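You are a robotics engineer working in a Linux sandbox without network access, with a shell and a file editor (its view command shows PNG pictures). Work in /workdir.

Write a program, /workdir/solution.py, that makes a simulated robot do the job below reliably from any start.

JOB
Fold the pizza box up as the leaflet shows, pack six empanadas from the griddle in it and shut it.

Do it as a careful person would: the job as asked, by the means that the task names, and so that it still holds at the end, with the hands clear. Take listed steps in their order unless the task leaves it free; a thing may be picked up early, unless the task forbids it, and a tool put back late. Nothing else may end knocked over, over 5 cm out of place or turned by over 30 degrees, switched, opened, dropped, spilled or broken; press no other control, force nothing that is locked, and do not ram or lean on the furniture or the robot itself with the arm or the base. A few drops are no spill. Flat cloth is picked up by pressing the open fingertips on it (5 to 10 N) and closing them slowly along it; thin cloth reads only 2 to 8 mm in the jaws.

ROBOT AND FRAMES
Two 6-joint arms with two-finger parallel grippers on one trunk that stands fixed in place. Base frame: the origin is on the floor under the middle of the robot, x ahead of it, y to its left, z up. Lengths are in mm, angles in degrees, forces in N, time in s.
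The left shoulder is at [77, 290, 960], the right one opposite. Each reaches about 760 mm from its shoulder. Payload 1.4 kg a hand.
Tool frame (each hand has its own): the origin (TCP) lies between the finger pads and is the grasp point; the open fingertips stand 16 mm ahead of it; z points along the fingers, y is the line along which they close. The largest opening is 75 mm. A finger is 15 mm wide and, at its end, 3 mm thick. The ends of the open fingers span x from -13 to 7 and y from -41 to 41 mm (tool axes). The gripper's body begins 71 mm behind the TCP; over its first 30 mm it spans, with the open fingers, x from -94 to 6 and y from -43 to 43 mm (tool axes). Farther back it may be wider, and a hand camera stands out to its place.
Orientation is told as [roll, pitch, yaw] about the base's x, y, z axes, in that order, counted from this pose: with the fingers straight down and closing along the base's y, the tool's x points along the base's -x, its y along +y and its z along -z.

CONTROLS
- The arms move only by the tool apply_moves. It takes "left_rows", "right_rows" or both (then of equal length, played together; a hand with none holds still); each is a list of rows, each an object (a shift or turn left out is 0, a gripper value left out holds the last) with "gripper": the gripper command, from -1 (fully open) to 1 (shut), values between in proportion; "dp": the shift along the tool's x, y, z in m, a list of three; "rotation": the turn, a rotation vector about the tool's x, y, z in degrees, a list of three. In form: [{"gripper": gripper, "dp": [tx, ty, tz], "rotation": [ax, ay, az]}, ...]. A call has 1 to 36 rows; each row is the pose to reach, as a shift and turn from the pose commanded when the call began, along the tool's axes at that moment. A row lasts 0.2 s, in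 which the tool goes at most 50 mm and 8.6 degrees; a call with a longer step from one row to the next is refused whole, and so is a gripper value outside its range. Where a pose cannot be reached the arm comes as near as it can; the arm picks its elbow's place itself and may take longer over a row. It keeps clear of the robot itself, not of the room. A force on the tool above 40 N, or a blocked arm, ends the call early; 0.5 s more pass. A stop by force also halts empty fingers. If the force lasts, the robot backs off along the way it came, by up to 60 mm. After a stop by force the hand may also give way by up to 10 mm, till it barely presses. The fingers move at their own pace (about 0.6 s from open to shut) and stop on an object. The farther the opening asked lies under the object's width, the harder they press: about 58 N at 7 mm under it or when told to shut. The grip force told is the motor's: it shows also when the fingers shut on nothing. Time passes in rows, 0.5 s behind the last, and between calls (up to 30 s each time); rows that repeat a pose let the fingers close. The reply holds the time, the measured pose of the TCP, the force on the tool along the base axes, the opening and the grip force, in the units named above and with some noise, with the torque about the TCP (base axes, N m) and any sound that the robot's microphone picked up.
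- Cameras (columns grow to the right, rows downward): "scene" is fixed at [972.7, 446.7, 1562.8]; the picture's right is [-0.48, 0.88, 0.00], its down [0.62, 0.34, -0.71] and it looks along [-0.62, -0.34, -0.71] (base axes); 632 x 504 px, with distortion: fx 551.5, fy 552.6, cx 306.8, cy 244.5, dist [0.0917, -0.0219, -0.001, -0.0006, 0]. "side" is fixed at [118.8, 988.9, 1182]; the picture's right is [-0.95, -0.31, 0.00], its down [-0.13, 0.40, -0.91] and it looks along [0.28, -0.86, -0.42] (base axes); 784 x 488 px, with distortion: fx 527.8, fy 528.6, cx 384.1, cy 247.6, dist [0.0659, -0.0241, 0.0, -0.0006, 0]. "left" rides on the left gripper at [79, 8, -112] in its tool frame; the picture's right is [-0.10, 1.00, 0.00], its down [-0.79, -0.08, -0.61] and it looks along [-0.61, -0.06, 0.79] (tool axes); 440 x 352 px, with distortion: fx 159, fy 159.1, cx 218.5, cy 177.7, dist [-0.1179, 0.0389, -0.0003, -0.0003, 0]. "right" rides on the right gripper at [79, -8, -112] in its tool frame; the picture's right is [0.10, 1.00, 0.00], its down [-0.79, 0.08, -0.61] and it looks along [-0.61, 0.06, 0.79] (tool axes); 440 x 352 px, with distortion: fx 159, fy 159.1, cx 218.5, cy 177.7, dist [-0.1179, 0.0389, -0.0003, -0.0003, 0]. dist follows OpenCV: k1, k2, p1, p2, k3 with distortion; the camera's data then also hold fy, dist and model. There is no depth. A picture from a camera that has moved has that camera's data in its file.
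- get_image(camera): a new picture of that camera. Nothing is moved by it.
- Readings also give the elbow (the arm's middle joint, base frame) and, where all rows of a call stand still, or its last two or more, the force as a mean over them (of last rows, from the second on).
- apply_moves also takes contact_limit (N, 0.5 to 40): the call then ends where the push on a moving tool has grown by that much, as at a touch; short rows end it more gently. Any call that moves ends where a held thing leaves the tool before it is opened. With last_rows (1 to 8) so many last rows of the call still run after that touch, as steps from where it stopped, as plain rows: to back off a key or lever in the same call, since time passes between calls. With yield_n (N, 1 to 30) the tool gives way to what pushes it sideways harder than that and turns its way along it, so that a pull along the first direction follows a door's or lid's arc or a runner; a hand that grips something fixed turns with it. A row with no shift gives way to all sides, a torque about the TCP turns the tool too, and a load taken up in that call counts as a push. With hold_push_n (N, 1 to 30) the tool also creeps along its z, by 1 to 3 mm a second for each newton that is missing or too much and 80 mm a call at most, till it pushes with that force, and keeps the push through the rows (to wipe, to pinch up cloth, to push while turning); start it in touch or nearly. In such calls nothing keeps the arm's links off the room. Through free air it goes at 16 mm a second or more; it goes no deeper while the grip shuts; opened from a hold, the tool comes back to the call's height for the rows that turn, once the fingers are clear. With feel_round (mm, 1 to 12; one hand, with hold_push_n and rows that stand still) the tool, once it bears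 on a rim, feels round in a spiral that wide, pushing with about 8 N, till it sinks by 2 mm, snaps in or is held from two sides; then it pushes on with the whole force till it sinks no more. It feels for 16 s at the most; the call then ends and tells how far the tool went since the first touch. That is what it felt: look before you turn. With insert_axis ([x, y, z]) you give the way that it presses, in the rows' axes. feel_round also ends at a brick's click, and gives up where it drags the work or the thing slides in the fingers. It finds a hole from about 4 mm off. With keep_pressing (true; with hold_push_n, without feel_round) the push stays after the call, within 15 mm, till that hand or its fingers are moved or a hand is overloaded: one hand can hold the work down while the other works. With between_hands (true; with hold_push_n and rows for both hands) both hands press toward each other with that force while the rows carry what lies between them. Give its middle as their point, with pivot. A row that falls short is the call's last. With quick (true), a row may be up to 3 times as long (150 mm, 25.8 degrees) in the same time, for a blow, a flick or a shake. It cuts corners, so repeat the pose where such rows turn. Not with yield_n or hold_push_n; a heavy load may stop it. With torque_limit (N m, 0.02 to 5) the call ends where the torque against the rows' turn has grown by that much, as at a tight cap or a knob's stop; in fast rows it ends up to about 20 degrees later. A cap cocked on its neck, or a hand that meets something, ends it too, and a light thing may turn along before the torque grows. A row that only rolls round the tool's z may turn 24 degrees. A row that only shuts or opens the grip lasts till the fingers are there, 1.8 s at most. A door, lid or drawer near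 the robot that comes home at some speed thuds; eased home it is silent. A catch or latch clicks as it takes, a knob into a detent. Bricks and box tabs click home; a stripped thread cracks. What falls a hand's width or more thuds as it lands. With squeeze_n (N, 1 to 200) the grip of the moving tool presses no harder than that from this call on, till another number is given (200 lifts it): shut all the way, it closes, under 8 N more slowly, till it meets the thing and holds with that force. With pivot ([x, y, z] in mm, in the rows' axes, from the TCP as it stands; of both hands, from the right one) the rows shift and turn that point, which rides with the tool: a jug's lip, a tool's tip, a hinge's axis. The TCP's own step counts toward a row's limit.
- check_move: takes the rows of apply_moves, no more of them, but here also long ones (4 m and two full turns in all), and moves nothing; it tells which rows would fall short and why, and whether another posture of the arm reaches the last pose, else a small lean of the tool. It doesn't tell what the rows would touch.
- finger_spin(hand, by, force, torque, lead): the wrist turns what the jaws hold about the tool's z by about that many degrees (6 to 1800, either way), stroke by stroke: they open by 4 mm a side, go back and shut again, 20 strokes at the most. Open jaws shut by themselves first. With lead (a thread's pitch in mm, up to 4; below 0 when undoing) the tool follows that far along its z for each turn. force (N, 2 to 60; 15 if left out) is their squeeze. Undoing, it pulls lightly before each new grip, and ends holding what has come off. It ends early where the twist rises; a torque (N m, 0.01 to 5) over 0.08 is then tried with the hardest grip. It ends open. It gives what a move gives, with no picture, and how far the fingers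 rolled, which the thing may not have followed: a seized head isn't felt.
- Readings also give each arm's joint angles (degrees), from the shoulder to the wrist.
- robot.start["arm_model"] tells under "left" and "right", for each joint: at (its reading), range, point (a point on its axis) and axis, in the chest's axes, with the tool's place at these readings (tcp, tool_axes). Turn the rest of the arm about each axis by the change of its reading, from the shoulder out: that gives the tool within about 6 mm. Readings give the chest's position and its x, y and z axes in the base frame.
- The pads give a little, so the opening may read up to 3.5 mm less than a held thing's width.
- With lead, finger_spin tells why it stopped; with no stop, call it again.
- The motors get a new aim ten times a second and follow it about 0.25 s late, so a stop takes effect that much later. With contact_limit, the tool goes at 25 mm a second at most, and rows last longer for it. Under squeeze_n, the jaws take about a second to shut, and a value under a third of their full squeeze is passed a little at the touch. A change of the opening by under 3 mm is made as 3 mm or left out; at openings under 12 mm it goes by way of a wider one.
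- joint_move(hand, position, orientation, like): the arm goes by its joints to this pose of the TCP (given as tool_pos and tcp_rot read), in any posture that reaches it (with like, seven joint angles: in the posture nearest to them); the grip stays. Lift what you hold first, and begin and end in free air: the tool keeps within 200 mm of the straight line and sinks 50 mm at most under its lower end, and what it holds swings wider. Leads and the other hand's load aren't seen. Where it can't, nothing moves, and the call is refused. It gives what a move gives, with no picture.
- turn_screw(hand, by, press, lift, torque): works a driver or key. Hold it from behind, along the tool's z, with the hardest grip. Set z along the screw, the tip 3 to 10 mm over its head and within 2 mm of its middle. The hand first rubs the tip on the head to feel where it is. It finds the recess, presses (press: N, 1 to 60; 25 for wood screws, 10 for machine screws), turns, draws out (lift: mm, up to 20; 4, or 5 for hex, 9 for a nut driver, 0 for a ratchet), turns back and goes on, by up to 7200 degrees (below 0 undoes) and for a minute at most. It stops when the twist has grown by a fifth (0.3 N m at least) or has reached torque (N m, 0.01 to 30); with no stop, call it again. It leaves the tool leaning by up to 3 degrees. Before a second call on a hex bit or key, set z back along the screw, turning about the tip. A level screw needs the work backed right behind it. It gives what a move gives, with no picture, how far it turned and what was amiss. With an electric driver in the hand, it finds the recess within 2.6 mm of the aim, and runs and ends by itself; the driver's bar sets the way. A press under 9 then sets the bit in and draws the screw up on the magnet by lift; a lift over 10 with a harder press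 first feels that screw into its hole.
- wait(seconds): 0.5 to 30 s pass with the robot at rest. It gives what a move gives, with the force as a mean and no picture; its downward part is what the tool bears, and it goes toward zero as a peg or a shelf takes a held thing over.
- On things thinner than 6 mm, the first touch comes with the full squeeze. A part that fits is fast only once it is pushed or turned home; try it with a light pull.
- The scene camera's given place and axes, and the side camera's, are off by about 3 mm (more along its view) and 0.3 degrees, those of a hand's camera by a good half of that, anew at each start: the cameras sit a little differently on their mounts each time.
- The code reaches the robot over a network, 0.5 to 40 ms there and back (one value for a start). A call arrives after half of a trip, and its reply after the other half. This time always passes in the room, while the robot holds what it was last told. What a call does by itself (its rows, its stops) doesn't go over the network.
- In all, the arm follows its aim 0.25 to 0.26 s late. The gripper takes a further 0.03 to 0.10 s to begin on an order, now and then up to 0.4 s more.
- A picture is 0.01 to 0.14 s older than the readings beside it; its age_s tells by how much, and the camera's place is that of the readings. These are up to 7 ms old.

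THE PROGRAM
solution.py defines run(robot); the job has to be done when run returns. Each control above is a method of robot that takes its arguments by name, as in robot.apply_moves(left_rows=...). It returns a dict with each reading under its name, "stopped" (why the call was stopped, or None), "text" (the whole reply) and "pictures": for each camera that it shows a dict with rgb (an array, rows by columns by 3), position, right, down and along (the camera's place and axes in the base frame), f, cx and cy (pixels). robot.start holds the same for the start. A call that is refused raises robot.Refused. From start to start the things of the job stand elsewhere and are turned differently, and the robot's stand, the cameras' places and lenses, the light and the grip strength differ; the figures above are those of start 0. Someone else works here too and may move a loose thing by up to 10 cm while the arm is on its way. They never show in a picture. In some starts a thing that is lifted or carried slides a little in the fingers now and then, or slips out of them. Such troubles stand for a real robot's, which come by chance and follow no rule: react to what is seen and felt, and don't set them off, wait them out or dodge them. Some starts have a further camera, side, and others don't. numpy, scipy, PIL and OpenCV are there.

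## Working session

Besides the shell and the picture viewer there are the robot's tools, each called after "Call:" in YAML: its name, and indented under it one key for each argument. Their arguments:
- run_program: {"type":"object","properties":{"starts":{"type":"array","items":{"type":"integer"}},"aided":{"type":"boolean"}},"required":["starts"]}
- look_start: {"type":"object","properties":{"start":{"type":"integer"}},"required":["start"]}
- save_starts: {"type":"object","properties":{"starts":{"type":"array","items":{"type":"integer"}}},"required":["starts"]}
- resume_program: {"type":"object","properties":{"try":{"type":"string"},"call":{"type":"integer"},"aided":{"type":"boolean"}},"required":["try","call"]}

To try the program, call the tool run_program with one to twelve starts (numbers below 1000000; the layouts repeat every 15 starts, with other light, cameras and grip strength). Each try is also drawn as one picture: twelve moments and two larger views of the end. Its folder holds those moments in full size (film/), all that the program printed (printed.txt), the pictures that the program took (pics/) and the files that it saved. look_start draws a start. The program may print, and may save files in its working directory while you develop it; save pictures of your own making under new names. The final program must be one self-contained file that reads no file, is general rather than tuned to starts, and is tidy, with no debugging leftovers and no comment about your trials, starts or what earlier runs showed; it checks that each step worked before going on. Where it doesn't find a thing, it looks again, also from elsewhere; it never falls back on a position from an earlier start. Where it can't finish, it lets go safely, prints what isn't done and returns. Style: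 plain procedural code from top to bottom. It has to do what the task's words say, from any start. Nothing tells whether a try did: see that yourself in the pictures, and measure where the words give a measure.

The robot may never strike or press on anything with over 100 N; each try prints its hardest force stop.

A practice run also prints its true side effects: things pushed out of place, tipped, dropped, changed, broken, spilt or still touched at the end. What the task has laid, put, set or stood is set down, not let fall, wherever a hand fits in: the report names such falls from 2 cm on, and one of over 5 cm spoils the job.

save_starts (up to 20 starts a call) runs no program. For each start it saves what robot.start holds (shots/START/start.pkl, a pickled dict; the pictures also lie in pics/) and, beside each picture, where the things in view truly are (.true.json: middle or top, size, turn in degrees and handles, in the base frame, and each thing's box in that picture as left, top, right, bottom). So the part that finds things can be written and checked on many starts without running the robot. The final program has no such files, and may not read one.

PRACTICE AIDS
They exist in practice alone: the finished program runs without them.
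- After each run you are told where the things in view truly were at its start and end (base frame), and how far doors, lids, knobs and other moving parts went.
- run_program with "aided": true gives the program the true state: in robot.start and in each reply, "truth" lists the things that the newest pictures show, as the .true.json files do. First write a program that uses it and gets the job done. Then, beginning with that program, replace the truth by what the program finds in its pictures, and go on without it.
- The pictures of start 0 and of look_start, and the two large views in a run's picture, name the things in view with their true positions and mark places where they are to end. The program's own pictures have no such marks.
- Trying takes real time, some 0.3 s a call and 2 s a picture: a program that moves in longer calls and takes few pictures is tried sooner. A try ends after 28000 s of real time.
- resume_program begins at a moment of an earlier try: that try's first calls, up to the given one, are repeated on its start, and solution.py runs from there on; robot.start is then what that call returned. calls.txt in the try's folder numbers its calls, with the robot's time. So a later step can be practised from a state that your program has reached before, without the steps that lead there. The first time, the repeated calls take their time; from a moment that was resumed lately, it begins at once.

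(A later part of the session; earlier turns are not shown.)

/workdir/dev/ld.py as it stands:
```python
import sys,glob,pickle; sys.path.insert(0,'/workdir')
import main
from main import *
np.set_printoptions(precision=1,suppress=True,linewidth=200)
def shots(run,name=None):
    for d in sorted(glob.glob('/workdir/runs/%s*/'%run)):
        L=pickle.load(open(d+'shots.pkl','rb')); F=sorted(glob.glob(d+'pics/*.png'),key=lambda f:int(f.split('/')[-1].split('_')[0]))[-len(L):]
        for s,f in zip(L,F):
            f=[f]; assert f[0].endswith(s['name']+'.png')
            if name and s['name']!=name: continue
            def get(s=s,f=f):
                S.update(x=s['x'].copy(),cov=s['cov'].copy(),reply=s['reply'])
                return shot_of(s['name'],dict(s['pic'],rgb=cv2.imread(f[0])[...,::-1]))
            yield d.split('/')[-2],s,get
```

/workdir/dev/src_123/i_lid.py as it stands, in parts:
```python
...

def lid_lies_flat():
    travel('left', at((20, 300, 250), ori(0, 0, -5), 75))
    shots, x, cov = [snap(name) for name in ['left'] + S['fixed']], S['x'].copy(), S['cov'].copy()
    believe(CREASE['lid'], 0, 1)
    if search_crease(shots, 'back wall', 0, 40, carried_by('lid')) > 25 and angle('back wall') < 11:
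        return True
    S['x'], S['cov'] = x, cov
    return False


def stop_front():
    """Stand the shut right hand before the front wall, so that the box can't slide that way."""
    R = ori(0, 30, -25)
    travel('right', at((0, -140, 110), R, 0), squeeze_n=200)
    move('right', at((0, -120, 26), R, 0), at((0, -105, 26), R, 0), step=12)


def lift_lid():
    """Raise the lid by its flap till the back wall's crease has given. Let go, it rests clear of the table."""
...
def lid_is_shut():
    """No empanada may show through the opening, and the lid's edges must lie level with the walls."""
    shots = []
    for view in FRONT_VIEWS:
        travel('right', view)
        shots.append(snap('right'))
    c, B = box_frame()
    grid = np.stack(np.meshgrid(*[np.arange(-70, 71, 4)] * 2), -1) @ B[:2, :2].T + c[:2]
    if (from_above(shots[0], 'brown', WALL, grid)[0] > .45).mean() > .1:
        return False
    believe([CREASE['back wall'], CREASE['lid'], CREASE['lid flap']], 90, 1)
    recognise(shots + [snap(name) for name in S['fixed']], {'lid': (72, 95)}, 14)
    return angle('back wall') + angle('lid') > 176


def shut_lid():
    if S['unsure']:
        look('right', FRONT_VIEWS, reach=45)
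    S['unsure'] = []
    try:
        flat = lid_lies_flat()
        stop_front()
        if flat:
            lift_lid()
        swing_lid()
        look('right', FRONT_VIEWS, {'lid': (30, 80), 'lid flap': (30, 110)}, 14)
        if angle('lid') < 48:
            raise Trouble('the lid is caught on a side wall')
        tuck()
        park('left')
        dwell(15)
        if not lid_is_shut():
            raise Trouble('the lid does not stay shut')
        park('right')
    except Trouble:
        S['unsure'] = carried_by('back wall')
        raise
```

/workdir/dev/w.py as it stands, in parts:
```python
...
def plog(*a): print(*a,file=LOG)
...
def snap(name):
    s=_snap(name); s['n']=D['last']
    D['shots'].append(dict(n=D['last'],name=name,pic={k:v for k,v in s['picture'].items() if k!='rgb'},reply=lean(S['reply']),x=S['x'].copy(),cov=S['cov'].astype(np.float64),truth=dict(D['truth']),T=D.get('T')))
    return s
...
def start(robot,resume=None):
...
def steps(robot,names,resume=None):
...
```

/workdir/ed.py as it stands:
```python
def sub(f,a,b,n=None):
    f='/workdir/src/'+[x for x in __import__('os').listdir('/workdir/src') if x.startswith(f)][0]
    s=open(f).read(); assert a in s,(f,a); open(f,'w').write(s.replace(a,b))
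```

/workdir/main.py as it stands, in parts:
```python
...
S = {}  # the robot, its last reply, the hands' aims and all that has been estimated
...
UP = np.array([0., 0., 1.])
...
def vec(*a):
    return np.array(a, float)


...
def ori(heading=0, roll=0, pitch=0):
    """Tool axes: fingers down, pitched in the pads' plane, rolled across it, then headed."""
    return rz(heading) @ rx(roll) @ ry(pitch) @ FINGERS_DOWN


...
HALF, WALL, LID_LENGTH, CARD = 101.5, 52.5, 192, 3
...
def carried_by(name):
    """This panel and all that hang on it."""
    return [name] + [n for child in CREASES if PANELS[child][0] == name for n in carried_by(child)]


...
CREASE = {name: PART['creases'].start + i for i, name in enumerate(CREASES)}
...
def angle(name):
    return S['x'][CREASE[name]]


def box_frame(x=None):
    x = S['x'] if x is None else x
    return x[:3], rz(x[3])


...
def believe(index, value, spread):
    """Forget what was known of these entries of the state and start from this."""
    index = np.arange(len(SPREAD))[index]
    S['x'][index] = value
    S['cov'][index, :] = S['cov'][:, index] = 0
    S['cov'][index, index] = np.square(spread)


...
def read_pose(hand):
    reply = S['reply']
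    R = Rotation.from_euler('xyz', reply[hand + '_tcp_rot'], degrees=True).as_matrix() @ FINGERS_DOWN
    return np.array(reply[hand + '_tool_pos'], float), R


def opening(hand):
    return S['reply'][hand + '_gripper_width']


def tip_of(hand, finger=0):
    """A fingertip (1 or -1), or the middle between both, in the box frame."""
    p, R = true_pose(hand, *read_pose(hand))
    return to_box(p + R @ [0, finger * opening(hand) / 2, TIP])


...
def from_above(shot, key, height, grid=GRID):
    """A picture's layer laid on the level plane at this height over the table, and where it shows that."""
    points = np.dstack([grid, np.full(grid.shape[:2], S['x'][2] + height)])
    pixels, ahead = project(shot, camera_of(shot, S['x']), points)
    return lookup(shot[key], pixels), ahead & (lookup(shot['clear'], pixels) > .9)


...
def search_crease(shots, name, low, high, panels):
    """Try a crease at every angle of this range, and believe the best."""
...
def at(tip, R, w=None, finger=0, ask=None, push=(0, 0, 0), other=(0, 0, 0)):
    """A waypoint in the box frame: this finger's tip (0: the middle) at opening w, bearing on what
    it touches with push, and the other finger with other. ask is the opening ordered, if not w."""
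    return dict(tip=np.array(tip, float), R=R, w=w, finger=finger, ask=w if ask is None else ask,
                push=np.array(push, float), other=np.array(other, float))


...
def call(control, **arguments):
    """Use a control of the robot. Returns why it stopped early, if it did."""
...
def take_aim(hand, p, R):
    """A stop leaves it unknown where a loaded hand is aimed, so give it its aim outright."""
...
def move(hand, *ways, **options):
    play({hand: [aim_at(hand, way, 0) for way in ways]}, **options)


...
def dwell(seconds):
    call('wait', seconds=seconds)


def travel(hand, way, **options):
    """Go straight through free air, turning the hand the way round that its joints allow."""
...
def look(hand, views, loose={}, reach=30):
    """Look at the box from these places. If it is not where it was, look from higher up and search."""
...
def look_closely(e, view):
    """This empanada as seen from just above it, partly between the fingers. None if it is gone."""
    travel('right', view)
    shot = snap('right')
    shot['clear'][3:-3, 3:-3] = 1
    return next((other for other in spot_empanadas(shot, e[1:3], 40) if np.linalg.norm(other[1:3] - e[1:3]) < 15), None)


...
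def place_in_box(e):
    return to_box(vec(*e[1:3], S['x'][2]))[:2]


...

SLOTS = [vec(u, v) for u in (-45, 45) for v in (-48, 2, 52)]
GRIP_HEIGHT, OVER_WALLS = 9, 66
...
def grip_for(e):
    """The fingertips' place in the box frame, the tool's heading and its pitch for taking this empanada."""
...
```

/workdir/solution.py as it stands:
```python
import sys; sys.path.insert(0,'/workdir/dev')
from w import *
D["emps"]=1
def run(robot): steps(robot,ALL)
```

```bash
cd /workdir; for s in 34 19 49 0 11; do echo "## $s"; grep -n "LBE=" runs/124_start$s/log.txt | cut -c1-170 | head -9; done; echo; grep -h "pack_one/carry_to" runs/119*/log.txt runs/124*/log.txt | grep "BE=" | cut -c1-170
```

```text
## 34
182:127 fold_flap/squeeze:1052 l[-83,59,15][-65,60,2] F[8,-3,-14] w22/3 LS=136 LBE=-2 LFE=-2
184:129 fold_flap/squeeze:1055 l[-124,60,90][-51,60,76] F[-6,4,0] w75/0 box=(397,60,742,2,0) LS=80 LBE=-1 LFE=-1
259:181 fold_ear/sweep_ear:1155 l[-92,69,26] F[-3,-3,-1] w0/24 box=(382,105,742,8,0) LS=75 LBE=161
261:183 fold_ear/sweep_ear:1157 l[-80,140,97] F[2,-3,3] w0/24 LBE=92
634:441 fold_flap/crack:998 l[2,343,2][1,376,22] F[2,-4,-18] w39/15 box=(407,47,743,2,1) LBE=91 RBE=94 LF=34
755:554 pack_one/carry_to:1557 r[-44,25,105][-44,77,104] F[-1,-2,1] w52/0 box=(385,80,742,4,1) LBE=83
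## 19
182:127 fold_flap/squeeze:1052 l[-81,59,17][-61,59,3] F[2,1,-14] w24/4 LS=137 LBE=-4 LFE=-4
183:128 fold_flap/squeeze:1053 LS=138 LBE=-5 LFE=-5
184:129 fold_flap/squeeze:1055 l[-125,60,90][-51,60,77] F[-3,1,0] w75/0 box=(399,69,742,2,0) LS=82 LBE=-1 LFE=-1
259:181 fold_ear/sweep_ear:1155 l[-93,69,25] F[-1,-2,-1] w0/0 box=(381,115,742,7,0) LS=78 LBE=166
261:183 fold_ear/sweep_ear:1157 l[-78,137,97] F[-3,3,3] w0/0 LS=77 LBE=95
406:.287 park/travel:697 r[-288,-597,231][-266,-525,231] F[-1,0,-1] w75/0 BW=-2 LBE=94
720:524 pack_one/carry_to:1557 r[-43,25,105][-43,77,104] F[-1,-1,1] w52/0 box=(387,49,742,4,0) BW=-2 LBE=86
857:658 shut_lid/swing_lid:1700 l[4,35,97] F[1,2,-4] w0/40 LBE=91 LID=58
878:672 tuck/fold_flap_in:1719 r[-3,-85,82][-3,-11,95] F[2,5,-2] w75/0 BW=86 LBE=89 RBE=89 LID=76 LF=99
## 49
195:136 fold_flap/squeeze:1052 l[-82,59,16][-61,59,2] F[6,-1,-14] w26/3 LS=136 LBE=-2 LFE=-2
196:137 fold_flap/squeeze:1053 LBE=-3 LFE=-3
197:138 fold_flap/squeeze:1055 l[-125,60,90][-51,60,77] F[-2,1,0] w75/0 box=(394,69,741,2,0) LS=81 LBE=-1 LFE=-1
272:190 fold_ear/sweep_ear:1155 l[-92,68,27] F[-2,-2,-2] w0/1 LS=77 LBE=164
274:192 fold_ear/sweep_ear:1157 l[-79,138,98] F[-2,2,2] w0/1 LS=76 LBE=94
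582:406 fold_flap/raise_flap:1032 LBE=93
749:545 pack_one/carry_to:1557 r[-44,25,105][-44,77,104] F[0,0,1] w52/0 LBE=85
896:692 shut_lid/swing_lid:1699 r[-1,-224,132][-1,-153,158] F[2,-1,4] w75/0 BW=90 LBE=90
918:707 tuck/fold_flap_in:1719 r[-3,-87,82][-3,-13,94] F[3,6,-3] w75/1 BW=86 LBE=89 RBE=89 LID=78 LF=94
## 0
201:138 fold_flap/raise_flap:1032 LFE=-1 LBE=-1
278:192 fold_ear/sweep_ear:1155 l[-98,65,25] F[-3,-3,1] w0/27 LS=72 LBE=170
280:194 fold_ear/sweep_ear:1157 l[-79,137,98] F[0,1,2] w0/27 LBE=97
482:.338 look/travel:783 l[-50,185,82][20,185,107] F[-4,1,-1] w75/0 LBE=96
710:513 pack_one/carry_to:1557 r[-43,25,104][-43,77,104] F[-1,-1,1] w52/0 LBE=90
802:603 shut_lid/swing_lid:1699 r[-3,-226,135][-3,-156,160] F[4,2,2] w74/0 BW=91 LBE=92
817:614 tuck/fold_flap_in:1719 r[-3,-85,85][-2,-12,98] F[1,5,-4] w74/1 BW=86 RBE=90 LBE=90 LID=76 LF=97
818:615 tuck/fold_flap_in:1719 r[-2,-85,71][-2,-12,86] F[0,3,-5] w74/1 box=(387,67,741,4,0) RBE=89 LBE=89 LID=80 LF=99
821:618 shut_lid/tuck:1734 r[-4,-128,60][-4,-53,62] F[-2,-3,0] w74/1 box=(386,57,741,5,0) IW=98 BW=88 LBE=90 LID=91 LF=89
## 11
175:123 fold_flap/squeeze:1052 l[-83,60,17][-61,61,3] F[7,-1,-13] w26/3 box=(414,190,741,2,0) LS=136 LFE=-3 LBE=-3
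176:124 fold_flap/squeeze:1053 LS=137 LFE=-4 LBE=-4
177:125 fold_flap/squeeze:1055 l[-123,59,89][-50,59,76] F[-4,1,1] w75/0 box=(414,190,742,2,0) LS=81 LFE=-1 LBE=-1
263:183 fold_ear/sweep_ear:1155 l[-96,66,25] F[-3,-2,0] w0/26 LS=74 LBE=167
265:185 fold_ear/sweep_ear:1157 l[-79,137,99] F[1,2,1] w0/26 LBE=96
439:.320 look/travel:783 l[-20,60,109][20,60,109] F[-4,1,0] w40/0 LBE=95
648:460 fold_flap/crack:998 l[2,341,3][2,375,23] F[4,-4,-18] w39/12 box=(413,68,742,0,0) LBE=94 LF=34
787:581 pack_one/carry_to:1557 r[-42,24,103][-42,77,102] F[-1,0,2] w52/0 LBE=89
869:659 shut_lid/swing_lid:1700 l[5,37,96] F[-1,1,-5] w0/38 LBE=91 LID=58

515 pack_one/carry_to:1495 r[-43,23,104][-43,76,103] F[2,5,3] w52/0 LBE=88
551 pack_one/carry_to:1495 r[-46,25,102][-46,76,101] F[5,9,4] w52/0 LBE=91
511 pack_one/carry_to:1495 r[-43,25,103][-43,77,103] F[-1,-1,2] w52/0 LBE=91
587 pack_one/carry_to:1495 r[-42,25,104][-42,77,103] F[-2,-3,1] w52/0 LBE=92
554 pack_one/carry_to:1495 r[-43,26,104][-43,77,104] F[-2,-3,1] w52/0 LBE=90
573 pack_one/carry_to:1495 r[-44,25,104][-44,78,104] F[-3,-5,0] w52/0 LBE=91
507 pack_one/carry_to:1495 r[-43,25,104][-43,77,104] F[0,1,2] w52/0 LBE=90
503 pack_one/carry_to:1495 r[-44,25,104][-44,77,104] F[2,4,3] w52/0 LBE=88
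560 pack_one/carry_to:1495 r[46,25,104][46,78,104] F[-2,-2,1] w52/0 RBE=94
517 pack_one/carry_to:1495 r[-44,25,105][-44,77,104] F[-2,-2,1] w52/0 LBE=92
556 pack_one/carry_to:1495 r[-44,26,103][-44,78,103] F[-3,-4,1] w52/0 LBE=90
545 pack_one/carry_to:1495 r[-43,25,104][-43,78,104] F[-5,-8,0] w52/0 LBE=92
513 pack_one/carry_to:1557 r[-43,25,104][-43,77,104] F[-1,-1,1] w52/0 LBE=90
581 pack_one/carry_to:1557 r[-42,24,103][-42,77,102] F[-1,0,2] w52/0 LBE=89
524 pack_one/carry_to:1557 r[-43,25,105][-43,77,104] F[-1,-1,1] w52/0 box=(387,49,742,4,0) BW=-2 LBE=86
554 pack_one/carry_to:1557 r[-44,25,105][-44,77,104] F[-1,-2,1] w52/0 box=(385,80,742,4,1) LBE=83
562 pack_one/carry_to:1557 r[-44,24,103][-44,77,103] F[4,8,4] w52/0 box=(386,65,742,4,0) BW=-2 LBE=81
545 pack_one/carry_to:1557 r[-44,25,105][-44,77,104] F[0,0,1] w52/0 LBE=85
499 pack_one/carry_to:1557 r[-42,25,104][-42,77,103] F[2,4,3] w52/0 LBE=93
```

```bash
cd /workdir; cat > dev/flat.py <<'EOF'
from ld import *
import re
for run in sys.argv[1:]:
  for d in sorted(glob.glob('/workdir/runs/%s*/'%run)):
    m=re.search(r'^MARK pack (\d+)',open(d+'log.txt').read(),re.M)
    if not m: continue
    n=int(m.group(1)); L=[(s,g) for _,s,g in shots(d.split('/')[-2]+'') if _==d.split('/')[-2] and s['n']>n]
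    if not L: continue
    k=1
    while L[k][0]['name'] in('scene','side'): k+=1
    sh=[g() for s,g in L[:k]]; s=L[0][0]
    S['x']=s['x'].copy(); S['cov']=s['cov'].copy(); believe(CREASE['lid'],0,1)
    out=[]
    for sub in [sh]+[[a] for a in sh]:
        sc=search_crease(sub,'back wall',0,40,carried_by('lid')); out.append('%s %.0f@%.0f'%('+'.join(a['name'][:2] for a in sub),sc,angle('back wall')))
    print(d.split('/')[-2],out,s['x'][:4],s['truth']['box'],s['x'][CREASE['lid flap']].round())
EOF
cd dev; python3 flat.py 124 119
```

```text
124_start0 ['le+sc+si 114@0', 'le 44@0', 'sc 48@0', 'si 21@0'] [385.8  68.  738.6   3.9] (387, 69, 741, 4, 0) 57.0
124_start11 ['le+sc+si 54@0', 'le 33@0', 'sc 34@2', 'si 12@0'] [389.7  59.5 737.6   2.9] (388, 58, 741, 3, 0) 56.0
124_start19 ['le+sc+si 94@0', 'le 42@0', 'sc 3@0', 'si 50@0'] [385.2  53.3 742.    4.5] (387, 49, 742, 4, 0) 55.0
124_start34 ['le+sc+si -13@0', 'le 12@12', 'sc -25@2', 'si 10@0'] [387.3  77.8 737.8   3.8] (385, 80, 742, 4, 0) 54.0
124_start4 ['le+sc+si 98@0', 'le 51@0', 'sc 13@0', 'si 34@0'] [387.2  67.2 741.8   4. ] (386, 65, 742, 4, 0) 55.0
124_start49 ['le+sc+si 77@0', 'le 37@0', 'sc 1@0', 'si 39@0'] [387.7  53.5 740.2   4.2] (387, 51, 742, 4, 0) 54.0
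124_start5 ['le+sc+si 172@0', 'le 49@0', 'sc 76@0', 'si 48@0'] [389.8  57.1 740.6   3.7] (388, 56, 741, 4, 0) 56.0
124_start8 ['le+sc+si 11@0', 'le 19@8', 'sc 4@2', 'si -5@0'] [390.   57.5 740.3   3.1] (387, 58, 741, 3, 0) 57.0
119_start60 ['le+sc+si 41@0', 'le 28@0', 'sc 36@2', 'si -5@0'] [390.2  57.3 736.9   3.1] (387, 60, 741, 3, 0) 55.0
119_start61 ['le+sc+si 155@0', 'le 47@0', 'sc 55@0', 'si 53@0'] [388.2  58.3 739.5   2.8] (386, 59, 741, 3, 0) 56.0
119_start62 ['le+sc+si 78@0', 'le 26@8', 'sc 40@2', 'si 15@0'] [387.7  57.2 739.1   2.9] (391, 57, 741, 3, 0) 56.0
119_start63 ['le+sc+si 101@0', 'le 24@0', 'sc 54@0', 'si 24@0'] [388.6  56.2 738.6   2.8] (388, 61, 741, 3, 0) 57.0
119_start66 ['le+sc+si 28@0', 'le 15@8', 'sc 21@0', 'si -1@0'] [388.3  59.3 738.3   2.7] (385, 61, 741, 3, 0) 57.0
119_start67 ['le+sc+si 95@0', 'le 38@0', 'sc 43@0', 'si 14@0'] [384.4  68.8 738.7   3.8] (383, 67, 741, 4, 0) 57.0
119_start68 ['le+sc+si 112@0', 'le 52@0', 'sc 44@2', 'si 19@0'] [387.9  57.1 735.7   3.1] (383, 59, 741, 3, 0) 56.0
119_start69 ['le+sc+si 87@0', 'le 49@0', 'sc 40@0', 'si -3@0'] [388.7  58.3 738.1   3. ] (387, 56, 741, 3, 0) 56.0
119_start70 ['le+sc+si 136@0', 'le 52@0', 'sc 54@0', 'si 30@0'] [388.4  59.  738.7   3.2] (385, 54, 741, 3, 0) 57.0
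119_start72 ['le+sc+si 126@0', 'le 41@0', 'sc 47@0', 'si 39@0'] [389.6  57.2 738.7   3.1] (389, 61, 741, 3, 0) 56.0
119_start73 ['le+sc+si 125@0', 'le 36@0', 'sc 49@0', 'si 41@0'] [388.   59.7 739.    2.7] (386, 61, 741, 3, 0) 58.0
119_start74 ['le+sc+si 116@0', 'le 45@0', 'sc 49@0', 'si 22@0'] [386.6  58.3 739.4   2.8] (384, 58, 741, 3, 0) 56.0
```

```bash
cd /workdir; cp -r src dev/src_124; cat > /tmp/e1.py <<'EOF'
from ed import sub
s=open('/workdir/src/i_lid.py').read()
a=s.index('def lid_lies_flat'); b=s.index('def stop_front')
s=s[:a]+'''def brown_share(shot, v, height):
    """How much of a level square, about this point over the box's middle line, is not covered by white card."""
    c, B = box_frame()
    grid = (np.stack(np.meshgrid(*[np.arange(-70, 71, 4)] * 2), -1) + (0, v)) @ B[:2, :2].T + c[:2]
    brown, shown = from_above(shot, 'brown', height, grid)
    return (shown & (brown > .4)).sum() / max(1, shown.sum())


def lid_lies_open():
    travel('left', at((20, 300, 250), ori(0, 0, -5), 75))
    return brown_share(snap('left'), 265, CARD) < .5


def nudge_back_ears():
    """An ear that a finger has brushed outward would jam the back wall, so push both in again."""
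    R = ori(0, -22, -12)
    look('left', [at((0, 175, 110), ori(0, -10, -12), 0)], reach=14)
    for u in (-60, 60):
        behind = at((u, 122, 30), R, 0)
        over = dict(behind, tip=vec(u, 130, 85))
        move('left', over, behind, *[at((u, 94, 30), R, 0, push=(0, -1, 0))] * 2, behind, over, step=10, squeeze_n=200)


'''+s[b:]
open('/workdir/src/i_lid.py','w').write(s)
sub('i_','''    c, B = box_frame()
    grid = np.stack(np.meshgrid(*[np.arange(-70, 71, 4)] * 2), -1) @ B[:2, :2].T + c[:2]
    if (from_above(shots[0], 'brown', WALL, grid)[0] > .45).mean() > .1:
''','''    if brown_share(shots[0], 0, WALL) > .1:
''')
sub('i_','''        flat = lid_lies_flat()
        stop_front()
        if flat:
            lift_lid()
''','''        lies_open = lid_lies_open()
        stop_front()
        if lies_open:
            nudge_back_ears()
            lift_lid()
''')
sub('h_',"for v in (-48, 2, 52)]","for v in (-49, .5, 50)]")
EOF
PYTHONPATH=/workdir python3 /tmp/e1.py; ./build; cat > dev/flat.py <<'EOF'
from ld import *
import re
for run in sys.argv[1:]:
  for d in sorted(glob.glob('/workdir/runs/%s*/'%run)):
    t=open(d+'log.txt').read(); m=re.search(r'^MARK pack (\d+)',t,re.M)
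    if not m: continue
    n=int(m.group(1)); out=[]
    L=[(s,g) for _,s,g in shots(d.split('/')[-2]+'') if _==d.split('/')[-2] and s['n']>n]
    for i,(s,g) in enumerate(L):
        if s['name']=='left' and i+1<len(L) and L[i+1][0]['name']=='scene':
            out.append('open %.2f(%s,%s)'%(brown_share(g(),265,3),s['truth'].get('BW'),s['truth'].get('LID')))
        if s['name']=='right' and i+2<len(L) and L[i+2][0]['name']=='scene' and L[i+1][0]['name']=='right':
            out.append('shut %.2f(%s)'%(brown_share(g(),0,WALL),s['truth'].get('LID')))
    print(d.split('/')[-2],*out[:6])
EOF
cd dev; python3 flat.py 124 119 | cut -c1-200
```

```text
124_start0 open 0.00(0,0) shut 0.00(94)
124_start11 open 0.00(0,0) shut 0.99(58) shut 0.00(92)
124_start19 open 0.00(-1,1) shut 1.00(58) shut 0.00(94)
124_start34 open 0.00(-1,2) shut 0.96(1) open 0.00(-1,1) shut 0.89(1) open 0.00(-1,1) shut 0.92(1)
124_start4 open 0.00(-1,1) shut 1.00(125) shut 0.68(78) open 1.00(15,78) shut 1.00(126) shut 0.93(76)
124_start49 open 0.00(-1,1) shut 1.00(58) shut 0.00(92)
124_start5 open 0.00(0,0) shut 0.00(94)
124_start8 open 0.00(0,0) shut 0.96(0) open 0.00(0,0) shut 0.98(57) shut 0.00(94)
119_start60 open 0.00(0,0) open 1.00(50,48) shut 0.91(60) shut 0.00(92)
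119_start61 open 0.00(0,0) shut 1.00(56) shut 0.00(94)
119_start62 open 0.00(0,0) shut 0.87(58) shut 0.00(94)
119_start63 open 0.00(0,0) shut 0.00(94)
119_start66 open 0.00(0,0) shut 0.00(94)
119_start67 open 0.00(0,0) shut 0.00(94)
119_start68 open 0.00(0,0) shut 0.94(59) shut 0.00(92)
119_start69 open 0.00(0,0) shut 1.00(58) shut 0.00(92)
119_start70 open 0.00(0,0) shut 0.00(94)
119_start72 open 0.00(0,0) shut 0.00(94)
119_start73 open 0.00(0,0) shut 0.01(92)
119_start74 open 0.00(0,0) shut 1.00(58) shut 0.00(94)
```

```bash
cd /workdir; ./dry 119_start69 survey fold_sides to_work_place fold_ears fold_front fold_lid_flaps "bring_to(pack_place(),(8,10,3))" stop_front nudge_back_ears lift_lid 2>&1 | tail -14 | cut -c1-150; cat dev/gy.py; cat dev/gstat.py
```

```text
fold_ears:1205/fold_ear:1172/hold:1133/travel:668 gap 23 [array([  61., -112.,  138.]), array([ -54., -199.,  124.])]
fold_ears:1205/fold_ear:1172/hold:1134 gap 27 [array([  61., -112.,  138.]), array([ -53., -199.,   99.])]
fold_ears:1205/fold_ear:1173/sweep_ear:1155 gap 7 [array([  75., -144.,   48.]), array([ -52., -197.,   33.])]
fold_ears:1205/fold_ear:1173/sweep_ear:1157 gap 5 [array([  72., -145.,   48.]), array([ -52., -197.,   33.])]
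fold_ears:1205/fold_ear:1168 gap 23 [array([  61., -112.,  138.]), array([ -54., -199.,  124.])]
fold_front:1387/seat_tabs:1346 gap 11 [array([ 81., -97.,  75.]), array([ -18., -105.,   38.])]
fold_front:1387/seat_tabs:1349/set_jaws:652 gap 11 [array([ 81., -97.,  77.]), array([ -18., -105.,   38.])]
fold_front:1387/seat_tabs:1350/set_jaws:652 gap 11 [array([ 81., -97.,  77.]), array([ -18., -105.,   38.])]
fold_front:1387/seat_tabs:1351/bear_down:1334 gap 11 [array([ 81., -97.,  75.]), array([ -18., -105.,   38.])]
fold_front:1387/seat_tabs:1353 gap 11 [array([ 81., -97.,  75.]), array([ -18., -105.,   38.])]
fold_front:1387/seat_tabs:1355/set_jaws:652 gap 11 [array([ 81., -97.,  75.]), array([ -18., -105.,   38.])]
fold_front:1387/seat_tabs:1356/bear_down:1334 gap 11 [array([ 81., -97.,  75.]), array([ -18., -105.,   38.])]
fold_front:1387/seat_tabs:1357 gap 11 [array([ 81., -97.,  75.]), array([ -18., -105.,   38.])]
fold_front:1387/seat_tabs:1358 gap 22 [array([ 67.,  19., 149.]), array([ -20., -107.,  130.])]
from w import *
import random
def g(w,**k):
    call('apply_moves',right_rows=[dict(gripper=1-w/37.5)],squeeze_n=7.9); return opening('right'),S['reply']['right_grasp_force']
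def trial(P,R,heading,pitch,w0,ask,tag):
    d=np.random.uniform(-1,1,3)*(2,2,1.5); dh=np.random.uniform(-3,3)
    try:
        g(56)
        move('right',*[at(P+d,ori(heading+dh,0,pitch),56)]*2)
        g(47); a=g(w0); t=S['reply']['clock']; b=g(ask); t=S['reply']['clock']-t; st=S['reply']['stopped']; dwell(.5)
        plog('RES',tag,w0,ask,'%.1f > %.1f/%.1f > %.1f/%.1f T%.1f'%(a[0],*b,opening('right'),S['reply']['right_grasp_force'],t),'STOP' if st else '')
        return opening('right')<41.2 and S['reply']['right_grasp_force']<1
    except Trouble as e: plog('!!',e); take_aim('right',*read_pose('right'))
def one(e,k):
    w=55
    P, heading, pitch = grip_for(e)
    travel('right', at(P + 100 * UP, ori(heading, 0, pitch), w), squeeze_n=7.9)
    trail = np.zeros(3)
    for height in (OVER_WALLS, 36):
        view = at(P + height * UP - trail, ori(heading, 0, pitch), w)
        e = look_closely(e, view)
        if e is None: return
        trail = tip_of('right') - view['tip']
        P, heading = vec(*place_in_box(e), GRIP_HEIGHT), heading + (e[3] - S['x'][3] - heading + 90) % 180 - 90
    R = ori(heading, 0, pitch)
    move('right', *[at(P + height * UP - trail, R, w) for height in (30, 20, 10, 4, 0)])
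    for i,(w0,ask) in enumerate([(52,41),(52,41),(52,40.2)]*18):
        if trial(P-trail,R,heading,pitch,w0,ask,k): break
    g(55); move('right',at(P+100*UP,R,55))
def collect():
    park('left')
    calibrate('right', views_from_front())
    es=sorted(sorted(empanadas_from(views_over_griddle(-200)),key=lambda e:-e[0])[:6],key=lambda e:e[1])
    for k,e in enumerate(es):
        try: one(e,k)
        except Trouble as t: plog('!!',t); back_off()
def run(robot): steps(robot,['find_blank','survey',collect])
import glob,re,sys,collections,numpy as np
for run in sys.argv[1:]:
  for f in sorted(glob.glob('/workdir/runs/%s*/log.txt'%run)):
    R=collections.defaultdict(list)
    for l in open(f):
        m=re.match(r'RES (\S+) (\S+) (\S+) (\S+) > (\S+)/(\S+) > (\S+)/(\S+) T(\S+) ?(STOP)?',l)
        if m: R[m[2],m[3]].append([float(x) for x in m.groups()[3:9]]+[bool(m[10])])
    print(f.split('/')[3])
    for k,v in sorted(R.items()):
        v=np.array(v); print('  ',k,'n',len(v),'end %.1f+-%.1f F %.1f+-%.1f stops %d'%(v[:,3].mean(),v[:,3].std(),v[:,4].mean(),v[:,4].std(),v[:,6].sum()),'T',dict(sorted(collections.Counter(v[:,5].round(1).tolist()).items())), 'dents',[tuple(x.tolist()) for x in v[(v[:,3]<41.2)&(v[:,4]<1)]][:3])
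```

```bash
cd /workdir; python3 dev/gstat.py 116 | cut -c1-260; for d in runs/09[3-7]* runs/08[0-7]* runs/11[345]*; do echo "$d $(grep -c RES $d/log.txt 2>/dev/null) $(wc -l < $d/log.txt 2>/dev/null)"; done | tr '\n' ';'; grep -B3 -A3 "^540 " runs/124_start11/log.txt | cut -c1-200;  grep -B3 -A3 "^571 " runs/124_start49/log.txt | cut -c1-200; grep -E "^5(3[7-9]|4[0-2]) " runs/124_start11/calls.txt | cut -c1-100
```

```text
116_start2
   ('52', '40.2') n 108 end 40.3+-0.4 F 5.0+-1.5 stops 47 T {1.1: 20, 1.2: 4, 1.3: 7, 1.4: 6, 1.5: 47, 1.6: 23, 1.9: 1} dents [(52.1, 40.3, 0.5, 40.3, 0.7, 1.1, 0.0)]
   ('52', '41') n 216 end 40.5+-0.4 F 4.2+-1.1 stops 3 T {1.1: 100, 1.2: 10, 1.3: 17, 1.4: 3, 1.5: 73, 1.6: 12, 1.7: 1} dents []
116_start5
   ('52', '40.2') n 64 end 40.0+-0.4 F 4.7+-1.7 stops 37 T {1.1: 11, 1.2: 3, 1.3: 1, 1.4: 1, 1.5: 28, 1.6: 15, 1.7: 1, 1.9: 1, 2.1: 2, 2.2: 1} dents [(51.8, 40.2, 0.1, 40.2, 0.1, 2.1, 1.0), (52.2, 39.7, 9.3, 39.7, 0.1, 1.1, 0.0)]
   ('52', '41') n 130 end 40.5+-0.3 F 3.6+-0.8 stops 5 T {1.1: 47, 1.2: 16, 1.3: 7, 1.4: 5, 1.5: 44, 1.6: 8, 1.7: 2, 1.8: 1} dents [(52.5, 40.3, 9.1, 40.6, 0.2, 1.1, 0.0)]
116_start8
   ('52', '40.2') n 79 end 40.1+-0.5 F 4.6+-1.9 stops 36 T {1.1: 17, 1.2: 10, 1.3: 3, 1.4: 2, 1.5: 24, 1.6: 20, 2.0: 2, 2.1: 1} dents [(52.1, 38.6, 6.9, 40.6, 0.0, 1.6, 1.0), (52.1, 40.6, 0.1, 40.6, 0.0, 2.1, 1.0), (52.1, 39.8, 10.4, 40.6, 0.0, 1.2, 0.0)]
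   ('52', '41') n 158 end 40.4+-0.4 F 3.8+-0.8 stops 1 T {1.1: 48, 1.2: 29, 1.3: 13, 1.4: 3, 1.5: 51, 1.6: 9, 1.7: 4, 1.8: 1} dents []
runs/093_start6 0 63;runs/094_start6 0 6;runs/095_start6 0 6;runs/096_start0 0 58;runs/096_start1 0 54;runs/096_start13 0 38;runs/096_start6 0 58;runs/097_start0 0 267;runs/097_start1 0 192;runs/097_start13 0 189;runs/097_start2 0 251;runs/097_start5 0 182;runs/097_start6 0 234;runs/080_start6 0 13;runs/081_start6 0 6;runs/082_start6 0 21;runs/083_start6 0 1;runs/084_start6 0 13;runs/085_start6 0 12;runs/086_start6 0 9;runs/087_start6 0 8;runs/113_start5 0 1;runs/114_start5 0 29;runs/115_start2 190 1227;runs/115_start5 228 1464;runs/115_start6 228 1464;runs/115_start8 228 1464;537 pack/pack_one:1573 r[-103,-254,10][-80,-196,10] F[-1,-1,-2] w63/0 
538 pack_one/close_gently:1543 r[-101,-248,9][-83,-203,9] F[0,0,-1] w48/0 
539 pack_one/close_gently:1543 r[-102,-249,9][-83,-201,9] F[0,0,-1] w52/0 
540 pack_one/close_gently:1543 r[-99,-242,9][-86,-208,9] F[0,0,-1] w36/26 
541 pack_one/close_gently:1544 
542 pack_one/close_gently:1543 r[-102,-249,9][-83,-201,9] F[1,1,-1] w52/0 
543 pack_one/close_gently:1543 r[-100,-244,9][-84,-205,9] F[0,0,-1] w42/0 
568 pack/pack_one:1573 r[215,-109,13][158,-82,13] F[1,1,-3] w63/0 
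569 pack_one/close_gently:1543 r[209,-106,13][167,-86,13] F[-9,-2,-3] w47/0 e=((576,-40,70),(660,-44,80),(692,56,70))
570 pack_one/close_gently:1543 r[212,-106,13][165,-84,13] F[-7,-1,-2] w52/0 
571 pack_one/close_gently:1543 r[207,-103,13][170,-85,13] F[1,1,-2] w41/0 e=((576,-40,70),(660,-44,80),(688,56,70))
572 pack_one/close_gently:1544 
573 pack_one/close_gently:1543 r[213,-105,14][166,-83,13] F[-1,0,-2] w52/0 
574 pack_one/close_gently:1543 r[207,-102,13][170,-85,13] F[-2,0,-2] w40/1 
537 964.6 s apply_moves
538 966.0 s apply_moves
539 966.8 s apply_moves
540 968.1 s apply_moves
541 969.2 s wait
542 969.9 s apply_moves
```

```bash
cd /workdir; for r in 093 094 095; do echo "## $r"; cut -c1-420 runs/${r}_start6/log.txt | tail -6; done; tail -22 runs/095_start6/solution.py | cut -c1-200; echo; cut -c1-600 runs/086_start6/log.txt
```

```text
## 093
: 
home: r [  -9 -149   54][ -9 -74  52] F[-3 -3 -8] w75/0.0 lid flap=89 LID=92
: 
dwell: 
rest: lid flap=88
later: 
## 094
{'name': 'empanada', 'centre': [358.0, -203.0, 757.0], 'size': [83.0, 43.0, 27.0], 'yaw': -6.0, 'tilt': 0, 'foot_top_z': [744.0, 771.0]}
73 0 200 72.8/55.0(0.9)*2 72.8/54.8(0.9)*1 72.8/54.8(0.9)*1 72.6/54.8(0.9) 72.6/54.8(0.9)*1 72.6/54.8(0.9)*1 72.6/54.8(1.0) 72.6/54.8(1.0) 72.6/54.8(0.9) 72.6/54.8(0.9) 72.6/54.8(0.9) 72.6/54.8(0.9) 72.6/54.8(0.9) 72.6/54.6(1.0) 72.6/54.6(1.0) 72.6/54.6(1.0) 72.6/54.6(1.0) 72.6/54.6(0.9) 72.6/55.4(0.9) 73.5/55.4(0.9) 73.5/55.4(0.9) 73.3/55.2(0.9) 73.3/55.2(0.9) 73.3/55.2(0.9) 73.3/55.2(1.0)
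61.4 0.0015 200 61.2/55.2(0.8)*2 61.2/55.2(1.2)*1 61.2/55.2(1.2)*1 61.2/55.2(0.7) 61.2/55.2(1.2)*1 61.2/55.2(0.7)*1 61.2/55.2(0.8)*2 61.2/55.2(1.2)*3 61.2/55.2(0.7) 61.2/55.2(1.2) 61.2/55.2(1.2) 61.2/55.2(1.3) 61.2/55.2(1.3) 61.2/55.2(0.7) 61.2/55.2(0.7) 61.2/55.2(1.2) 61.2/55.2(1.3) 61.2/55.2(0.7)*1 61.2/55.2(1.3)*1 61.4/55.2(1.3) 61.4/55.2(0.7) 61.4/55.2(0.7) 61.4/55.2(1.2) 61.4/55.2(1.3) 61.4/55.2(1.3)
58 0 200 58.3/55.2(0.7)*1 58.3/55.2(1.3) 58.3/55.2(1.2) 58.3/55.2(0.7) 58.3/55.2(1.2) 58.3/55.2(1.2) 58.3/55.2(0.8) 58.3/55.2(0.7) 58.3/55.2(0.7) 58.3/55.4(1.2) 58.3/55.4(1.2) 58.3/55.4(1.3)*1 58.3/55.4(1.2)*2 58.3/55.4(0.7)*3 58.3/55.4(0.7)*1 58.3/55.4(0.8)*1 58.3/55.4(1.3) 58.3/55.4(1.3) 58.3/55.4(0.7) 58.3/55.4(0.7) 58.3/55.4(1.2) 58.3/55.4(1.3) 58.5/55.4(0.8) 58.5/55.4(0.7) 58.5/55.4(1.2)
59 0 200 59.4/54.6(0.9)*1 59.4/54.6(0.9)*1 59.4/54.6(0.8) 59.4/54.6(0.7)*1 59.4/54.6(1.0) 59.4/54.6(0.8) 59.4/54.6(1.0) 59.4/54.6(0.7) 59.4/54.6(0.9)*1 58.5/54.6(1.3)*1 58.5/54.6(1.3) 58.5/54.6(1.3) 58.5/54.6(1.3) 58.5/54.6(1.3) 58.5/54.6(1.2) 58.5/54.6(1.2) 58.5/54.6(1.3) 58.5/54.6(0.8) 58.5/54.8(1.3) 58.7/54.8(0.7) 58.7/54.8(0.7) 58.7/54.8(0.7) 58.7/54.8(1.2)*1 58.7/54.8(1.3) 58.7/54.8(0.7)
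73 0 2 72.6/53.7(1.7)*1 72.6/53.7(1.7) 72.6/53.7(1.7) 72.6/53.9(1.7) 72.8/53.9(1.7)*1 72.8/54.8(1.6) 72.6/54.8(1.5) 72.6/54.8(1.5)*1 72.6/53.7(1.7)*1 72.6/54.8(1.8)*1 72.6/53.7(1.7)*1 72.6/53.7(1.7) 72.6/54.8(1.7) 72.6/54.8(1.5) 72.8/53.9(1.7) 72.8/54.8(1.7) 72.8/54.8(1.5) 72.8/54.8(1.6) 72.8/54.8(1.6) 72.6/54.8(1.6) 72.6/54.8(1.6) 72.6/54.8(1.6) 72.6/54.8(1.5) 72.6/54.8(1.7) 72.6/54.8(1.7)
## 095
1 2 52 40.5 n 15 {'41.6/1': 1, '40.3/4': 2, '40.7/3': 2, '39.4/8!': 2, '40.7/3!': 1, '41.8/2': 1, '40.3/5!': 1, '40.0/4!': 2, '40.3/4!>40.7/0': 1, '38.7/0': 1, '39.8/0': 1}
2 4 52 40.5 n 40 {'40.5/4!': 3, '39.8/5': 2, '40.0/5': 5, '40.7/3': 3, '39.8/6': 2, '40.3/4': 3, '40.5/4': 8, '40.5/5': 6, '40.7/2': 1, '40.3/5': 3, '40.9/3': 1, '40.7/4': 1, '40.0/6': 1, '40.3/4!': 1}
3 6 52 41 n 40 {'39.6/4': 1, '40.3/3': 1, '40.0/4': 7, '40.5/2': 1, '40.9/2': 1, '40.0/5': 3, '40.3/5': 3, '40.3/4': 11, '40.7/3': 5, '40.9/3': 1, '40.7/2': 2, '40.5/4': 3, '39.8/5': 1}
4 7.9 52 41 n 40 {'39.8/5': 1, '40.0/4': 2, '40.3/4': 4, '40.9/2': 1, '40.3/5': 7, '40.7/3': 3, '40.0/5': 3, '40.5/4': 9, '40.9/3': 5, '40.5/5': 4, '40.7/4': 1}
5 200 44.3 41.2 n 4 {'41.4/1': 1, '41.4/0': 3}
6 7.9 50 40.3 n 40 {'39.6/4': 1, '40.3/3!': 1, '39.8/6': 1, '39.6/7!': 1, '39.4/8!': 4, '39.6/8>39.2/7': 1, '40.7/3': 7, '40.5/12>39.4/6': 1, '39.8/5': 4, '40.7/4': 4, '40.3/11>39.4/7': 2, '40.5/4!': 2, '40.0/5': 1, '39.8/10>39.4/8': 1, '39.4/7!': 2, '40.5/3': 2, '39.8/4': 1, '40.0/4': 2, '40.5/11>39.6/7': 1, '40.5/4': 1}
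import sys,time; sys.path.insert(0,'/workdir/dev')
from f4 import *
from collections import Counter
def run(robot):
    begin(robot); h='right'; setbox([0,0],0)
    def g(w,n=1,**k):
        r=S['r']=robot.apply_moves(right_rows=[dict(gripper=1-w/37.5)]*n,**k); return r[h+'_gripper_width'],r[h+'_grasp_force'],'!' if r['stopped'] else ''
    def w8():
        r=S['r']=robot.wait(seconds=1); return r[h+'_gripper_width'],r[h+'_grasp_force']
    mv('left',([350,300,200],ori(0),75))
    for k,(x,y,a,sq,w0,w) in enumerate(((359,-125,3,2,52,40.5),(358,-203,-6,4,52,40.5),(462,-127,-4,6,52,41),(460,-205,5,7.9,52,41),(565,-129,4,200,44.3,41.2),(563,-207,-3,7.9,50,40.3))):
        R=ori(a,0,-30*(k>1)); P=np.array([x+4*(k>1),y,11.])
        mv(h,(P+[0,0,50],R,60),squeeze_n=sq); snap(h); wait(.5)
        if not [e for e in empanadas() if np.hypot(e['centre'][0]-x,e['centre'][1]-y)<6]: plog(k,'moved'); continue
        mv(h,(P,R,60),step=15); C=Counter(); n=0
        for i in range(40):
            g(w0); a=g(w); b=w8(); C['%.1f/%.0f%s'%a+('>%.1f/%.0f'%b if abs(a[0]-b[0])>.3 or abs(a[1]-b[1])>1.5 else '')]+=1; n=(n+1)*(b[1]<.4)
            if n>2: break
        plog(k+1,sq,w0,w,'n',i+1,dict(C))
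        mv(h,*[(P,R,60)]*2,(P+[0,0,50],R,60))

air 3 59.0(0.7) 59.0(0.7) 59.0(0.8) 58.1(1.2) 58.1(0.8) 58.1(0.7) 55.0(1.3) 55.0(0.7) 55.0(0.7) 55.0(0.8) 55.0(0.7) 55.0(0.8) 51.0(0.7) 53.9(0.8) 53.0(1.2) 49.9(1.2) 49.9(0.8) 49.9(0.7) 49.9(0.8) 49.9(0.7) 49.9(0.7) 49.1(1.3) 49.1(0.7) 49.1(0.8) 45.1(0.7)
air 7 60.1(0.8) 60.1(0.7) 60.1(0.8) 59.0(1.2) 59.0(0.8) 56.1(0.7) 56.1(0.7) 56.1(0.8) 56.1(0.7) 56.1(0.7) 56.1(0.8) 55.0(1.2) 55.0(0.8) 53.9(1.2) 53.9(0.8) 51.0(0.7) 51.0(0.8) 51.0(0.7) 51.0(0.7) 51.0(0.8) 51.0(0.7) 48.0(1.3) 48.0(0.7) 48.0(0.7) 48.0(0.8)
air 14 60.1(0.8) 60.1(0.7) 60.1(0.7) 57.0(1.3) 57.0(0.7) 57.0(0.8) 57.0(0.7) 57.0(0.7) 57.0(0.8) 53.9(1.2) 53.9(0.8) 53.9(0.7) 53.9(0.7) 53.9(0.8) 53.9(0.7) 51.0(1.3) 51.0(0.7) 51.0(0.8) 51.0(0.7) 51.0(0.7) 51.0(0.8) 48.0(0.7) 48.0(0.7) 48.0(0.8) 48.0(0.7)
0 7 42.2/0.9,40.7/2.7>40.7/2.7 41.1/1.5,41.1/1.9>41.1/2.1 42.5/0.8,39.6/6.1>41.8/1.5 41.4/1.8,40.9/2.7>40.7/2.6 41.1/2.3>41.1/2.1 41.6/2.0>41.6/1.7 >38.5/0.3
1 3 40.5/3.4>40.9/2.6 42.0/1.0,41.4/2.1>41.4/1.5 41.4/2.2>41.4/2.5 41.8/1.3,41.8/1.9>41.8/2.1 41.8/1.2,40.0/4.7>40.0/4.7 42.2/0.8,39.4/7.4>41.8/1.8 42.0/1.3,42.0/1.1>38.9/0.1
2 7 42.0/0.7,39.4/7.3>41.8/1.4 42.0/0.8,39.4/7.6>41.4/0.1 >40.5/0.1
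3 3 40.5/3.3>43.6/0.0 41.1/1.9>44.2/0.0 42.5/0.6,37.0/1.3>37.0/1.8
4 7 40.7/3.3>40.7/3.3 41.8/1.2,37.4/1.6>37.4/1.4
5 3 40.3/4.5>43.3/0.1 40.0/5.3>40.0/4.9 41.6/1.8,41.6/1.5>39.2/0.0
```

```bash
cd /workdir; cat > dev/gz.py <<'EOF'
from w import *
import gy, collections
CONDS=[(14,(50,44,41)),(10,(50,44,41)),(14,(53,47,41)),(19,(50,44,41)),(14,(49.5,43.5,40.4)),(8.5,(52,41)),(14,(52,41)),(14,(50,44.5,40.8))]
BAD=collections.Counter(); PER=[70]
def g(w,sq):
    call('apply_moves',right_rows=[dict(gripper=1-w/37.5)],squeeze_n=sq); return opening('right'),S['reply']['right_grasp_force']
def trial(P,R,heading,pitch,c,tag,jit):
    sq,seq=c
    try:
        if jit:
            d=np.random.uniform(-1,1,3)*(2,2,1.5); dh=np.random.uniform(-3,3)
            g(56,sq); move('right',*[at(P+d,ori(heading+dh,0,pitch),56)]*2); g(46,sq)
        for w in seq[:-1]: a=g(w,sq)
        t=S['reply']['clock']; b=g(seq[-1],sq); t=S['reply']['clock']-t; st=S['reply']['stopped']; dwell(.5)
        plog('RES',tag,'s%s'%sq,'_'.join(map(str,seq)),'%.1f > %.1f/%.1f > %.1f/%.1f T%.1f'%(a[0],*b,opening('right'),S['reply']['right_grasp_force'],t),'STOP' if st else '')
        return opening('right')<41.6 and S['reply']['right_grasp_force']<.9 or opening('right')<38.5
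    except Trouble as e: plog('!!',e); take_aim('right',*read_pose('right'))
N=[0]
def one(e,k):
    w=55
    P, heading, pitch = grip_for(e)
    travel('right', at(P + 100 * UP, ori(heading, 0, pitch), w), squeeze_n=7.9)
    trail = np.zeros(3)
    for height in (OVER_WALLS, 36):
        view = at(P + height * UP - trail, ori(heading, 0, pitch), w)
        e = look_closely(e, view)
        if e is None: return
        trail = tip_of('right') - view['tip']
        P, heading = vec(*place_in_box(e), GRIP_HEIGHT), heading + (e[3] - S['x'][3] - heading + 90) % 180 - 90
    R = ori(heading, 0, pitch)
    move('right', *[at(P + height * UP - trail, R, w) for height in (30, 20, 10, 4, 0)])
    for i in range(PER[0]):
        live=[c for c in CONDS if not BAD[c]]
        if not live: break
        c=live[N[0]%len(live)]; N[0]+=1
        if trial(P-trail,R,heading,pitch,c,k,i%5==4): BAD[c]+=1; break
    g(55,7.9); move('right',at(P+100*UP,R,55))
gy.one=one
def run(robot):
    N[0]=int(robot.start['left_tool_pos'][0]*10)
    steps(robot,['find_blank','survey',gy.collect])
EOF
cat > solution.py <<'EOF'
import sys; sys.path.insert(0,'/workdir/dev')
from gz import *
EOF
sed -i 's/v\[(v\[:,3\]<41.2)&(v\[:,4\]<1)\]/v[(v[:,3]<41.6)\&(v[:,4]<.9)|(v[:,3]<38.5)]/' dev/gstat.py
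```

```text
(no output)
```

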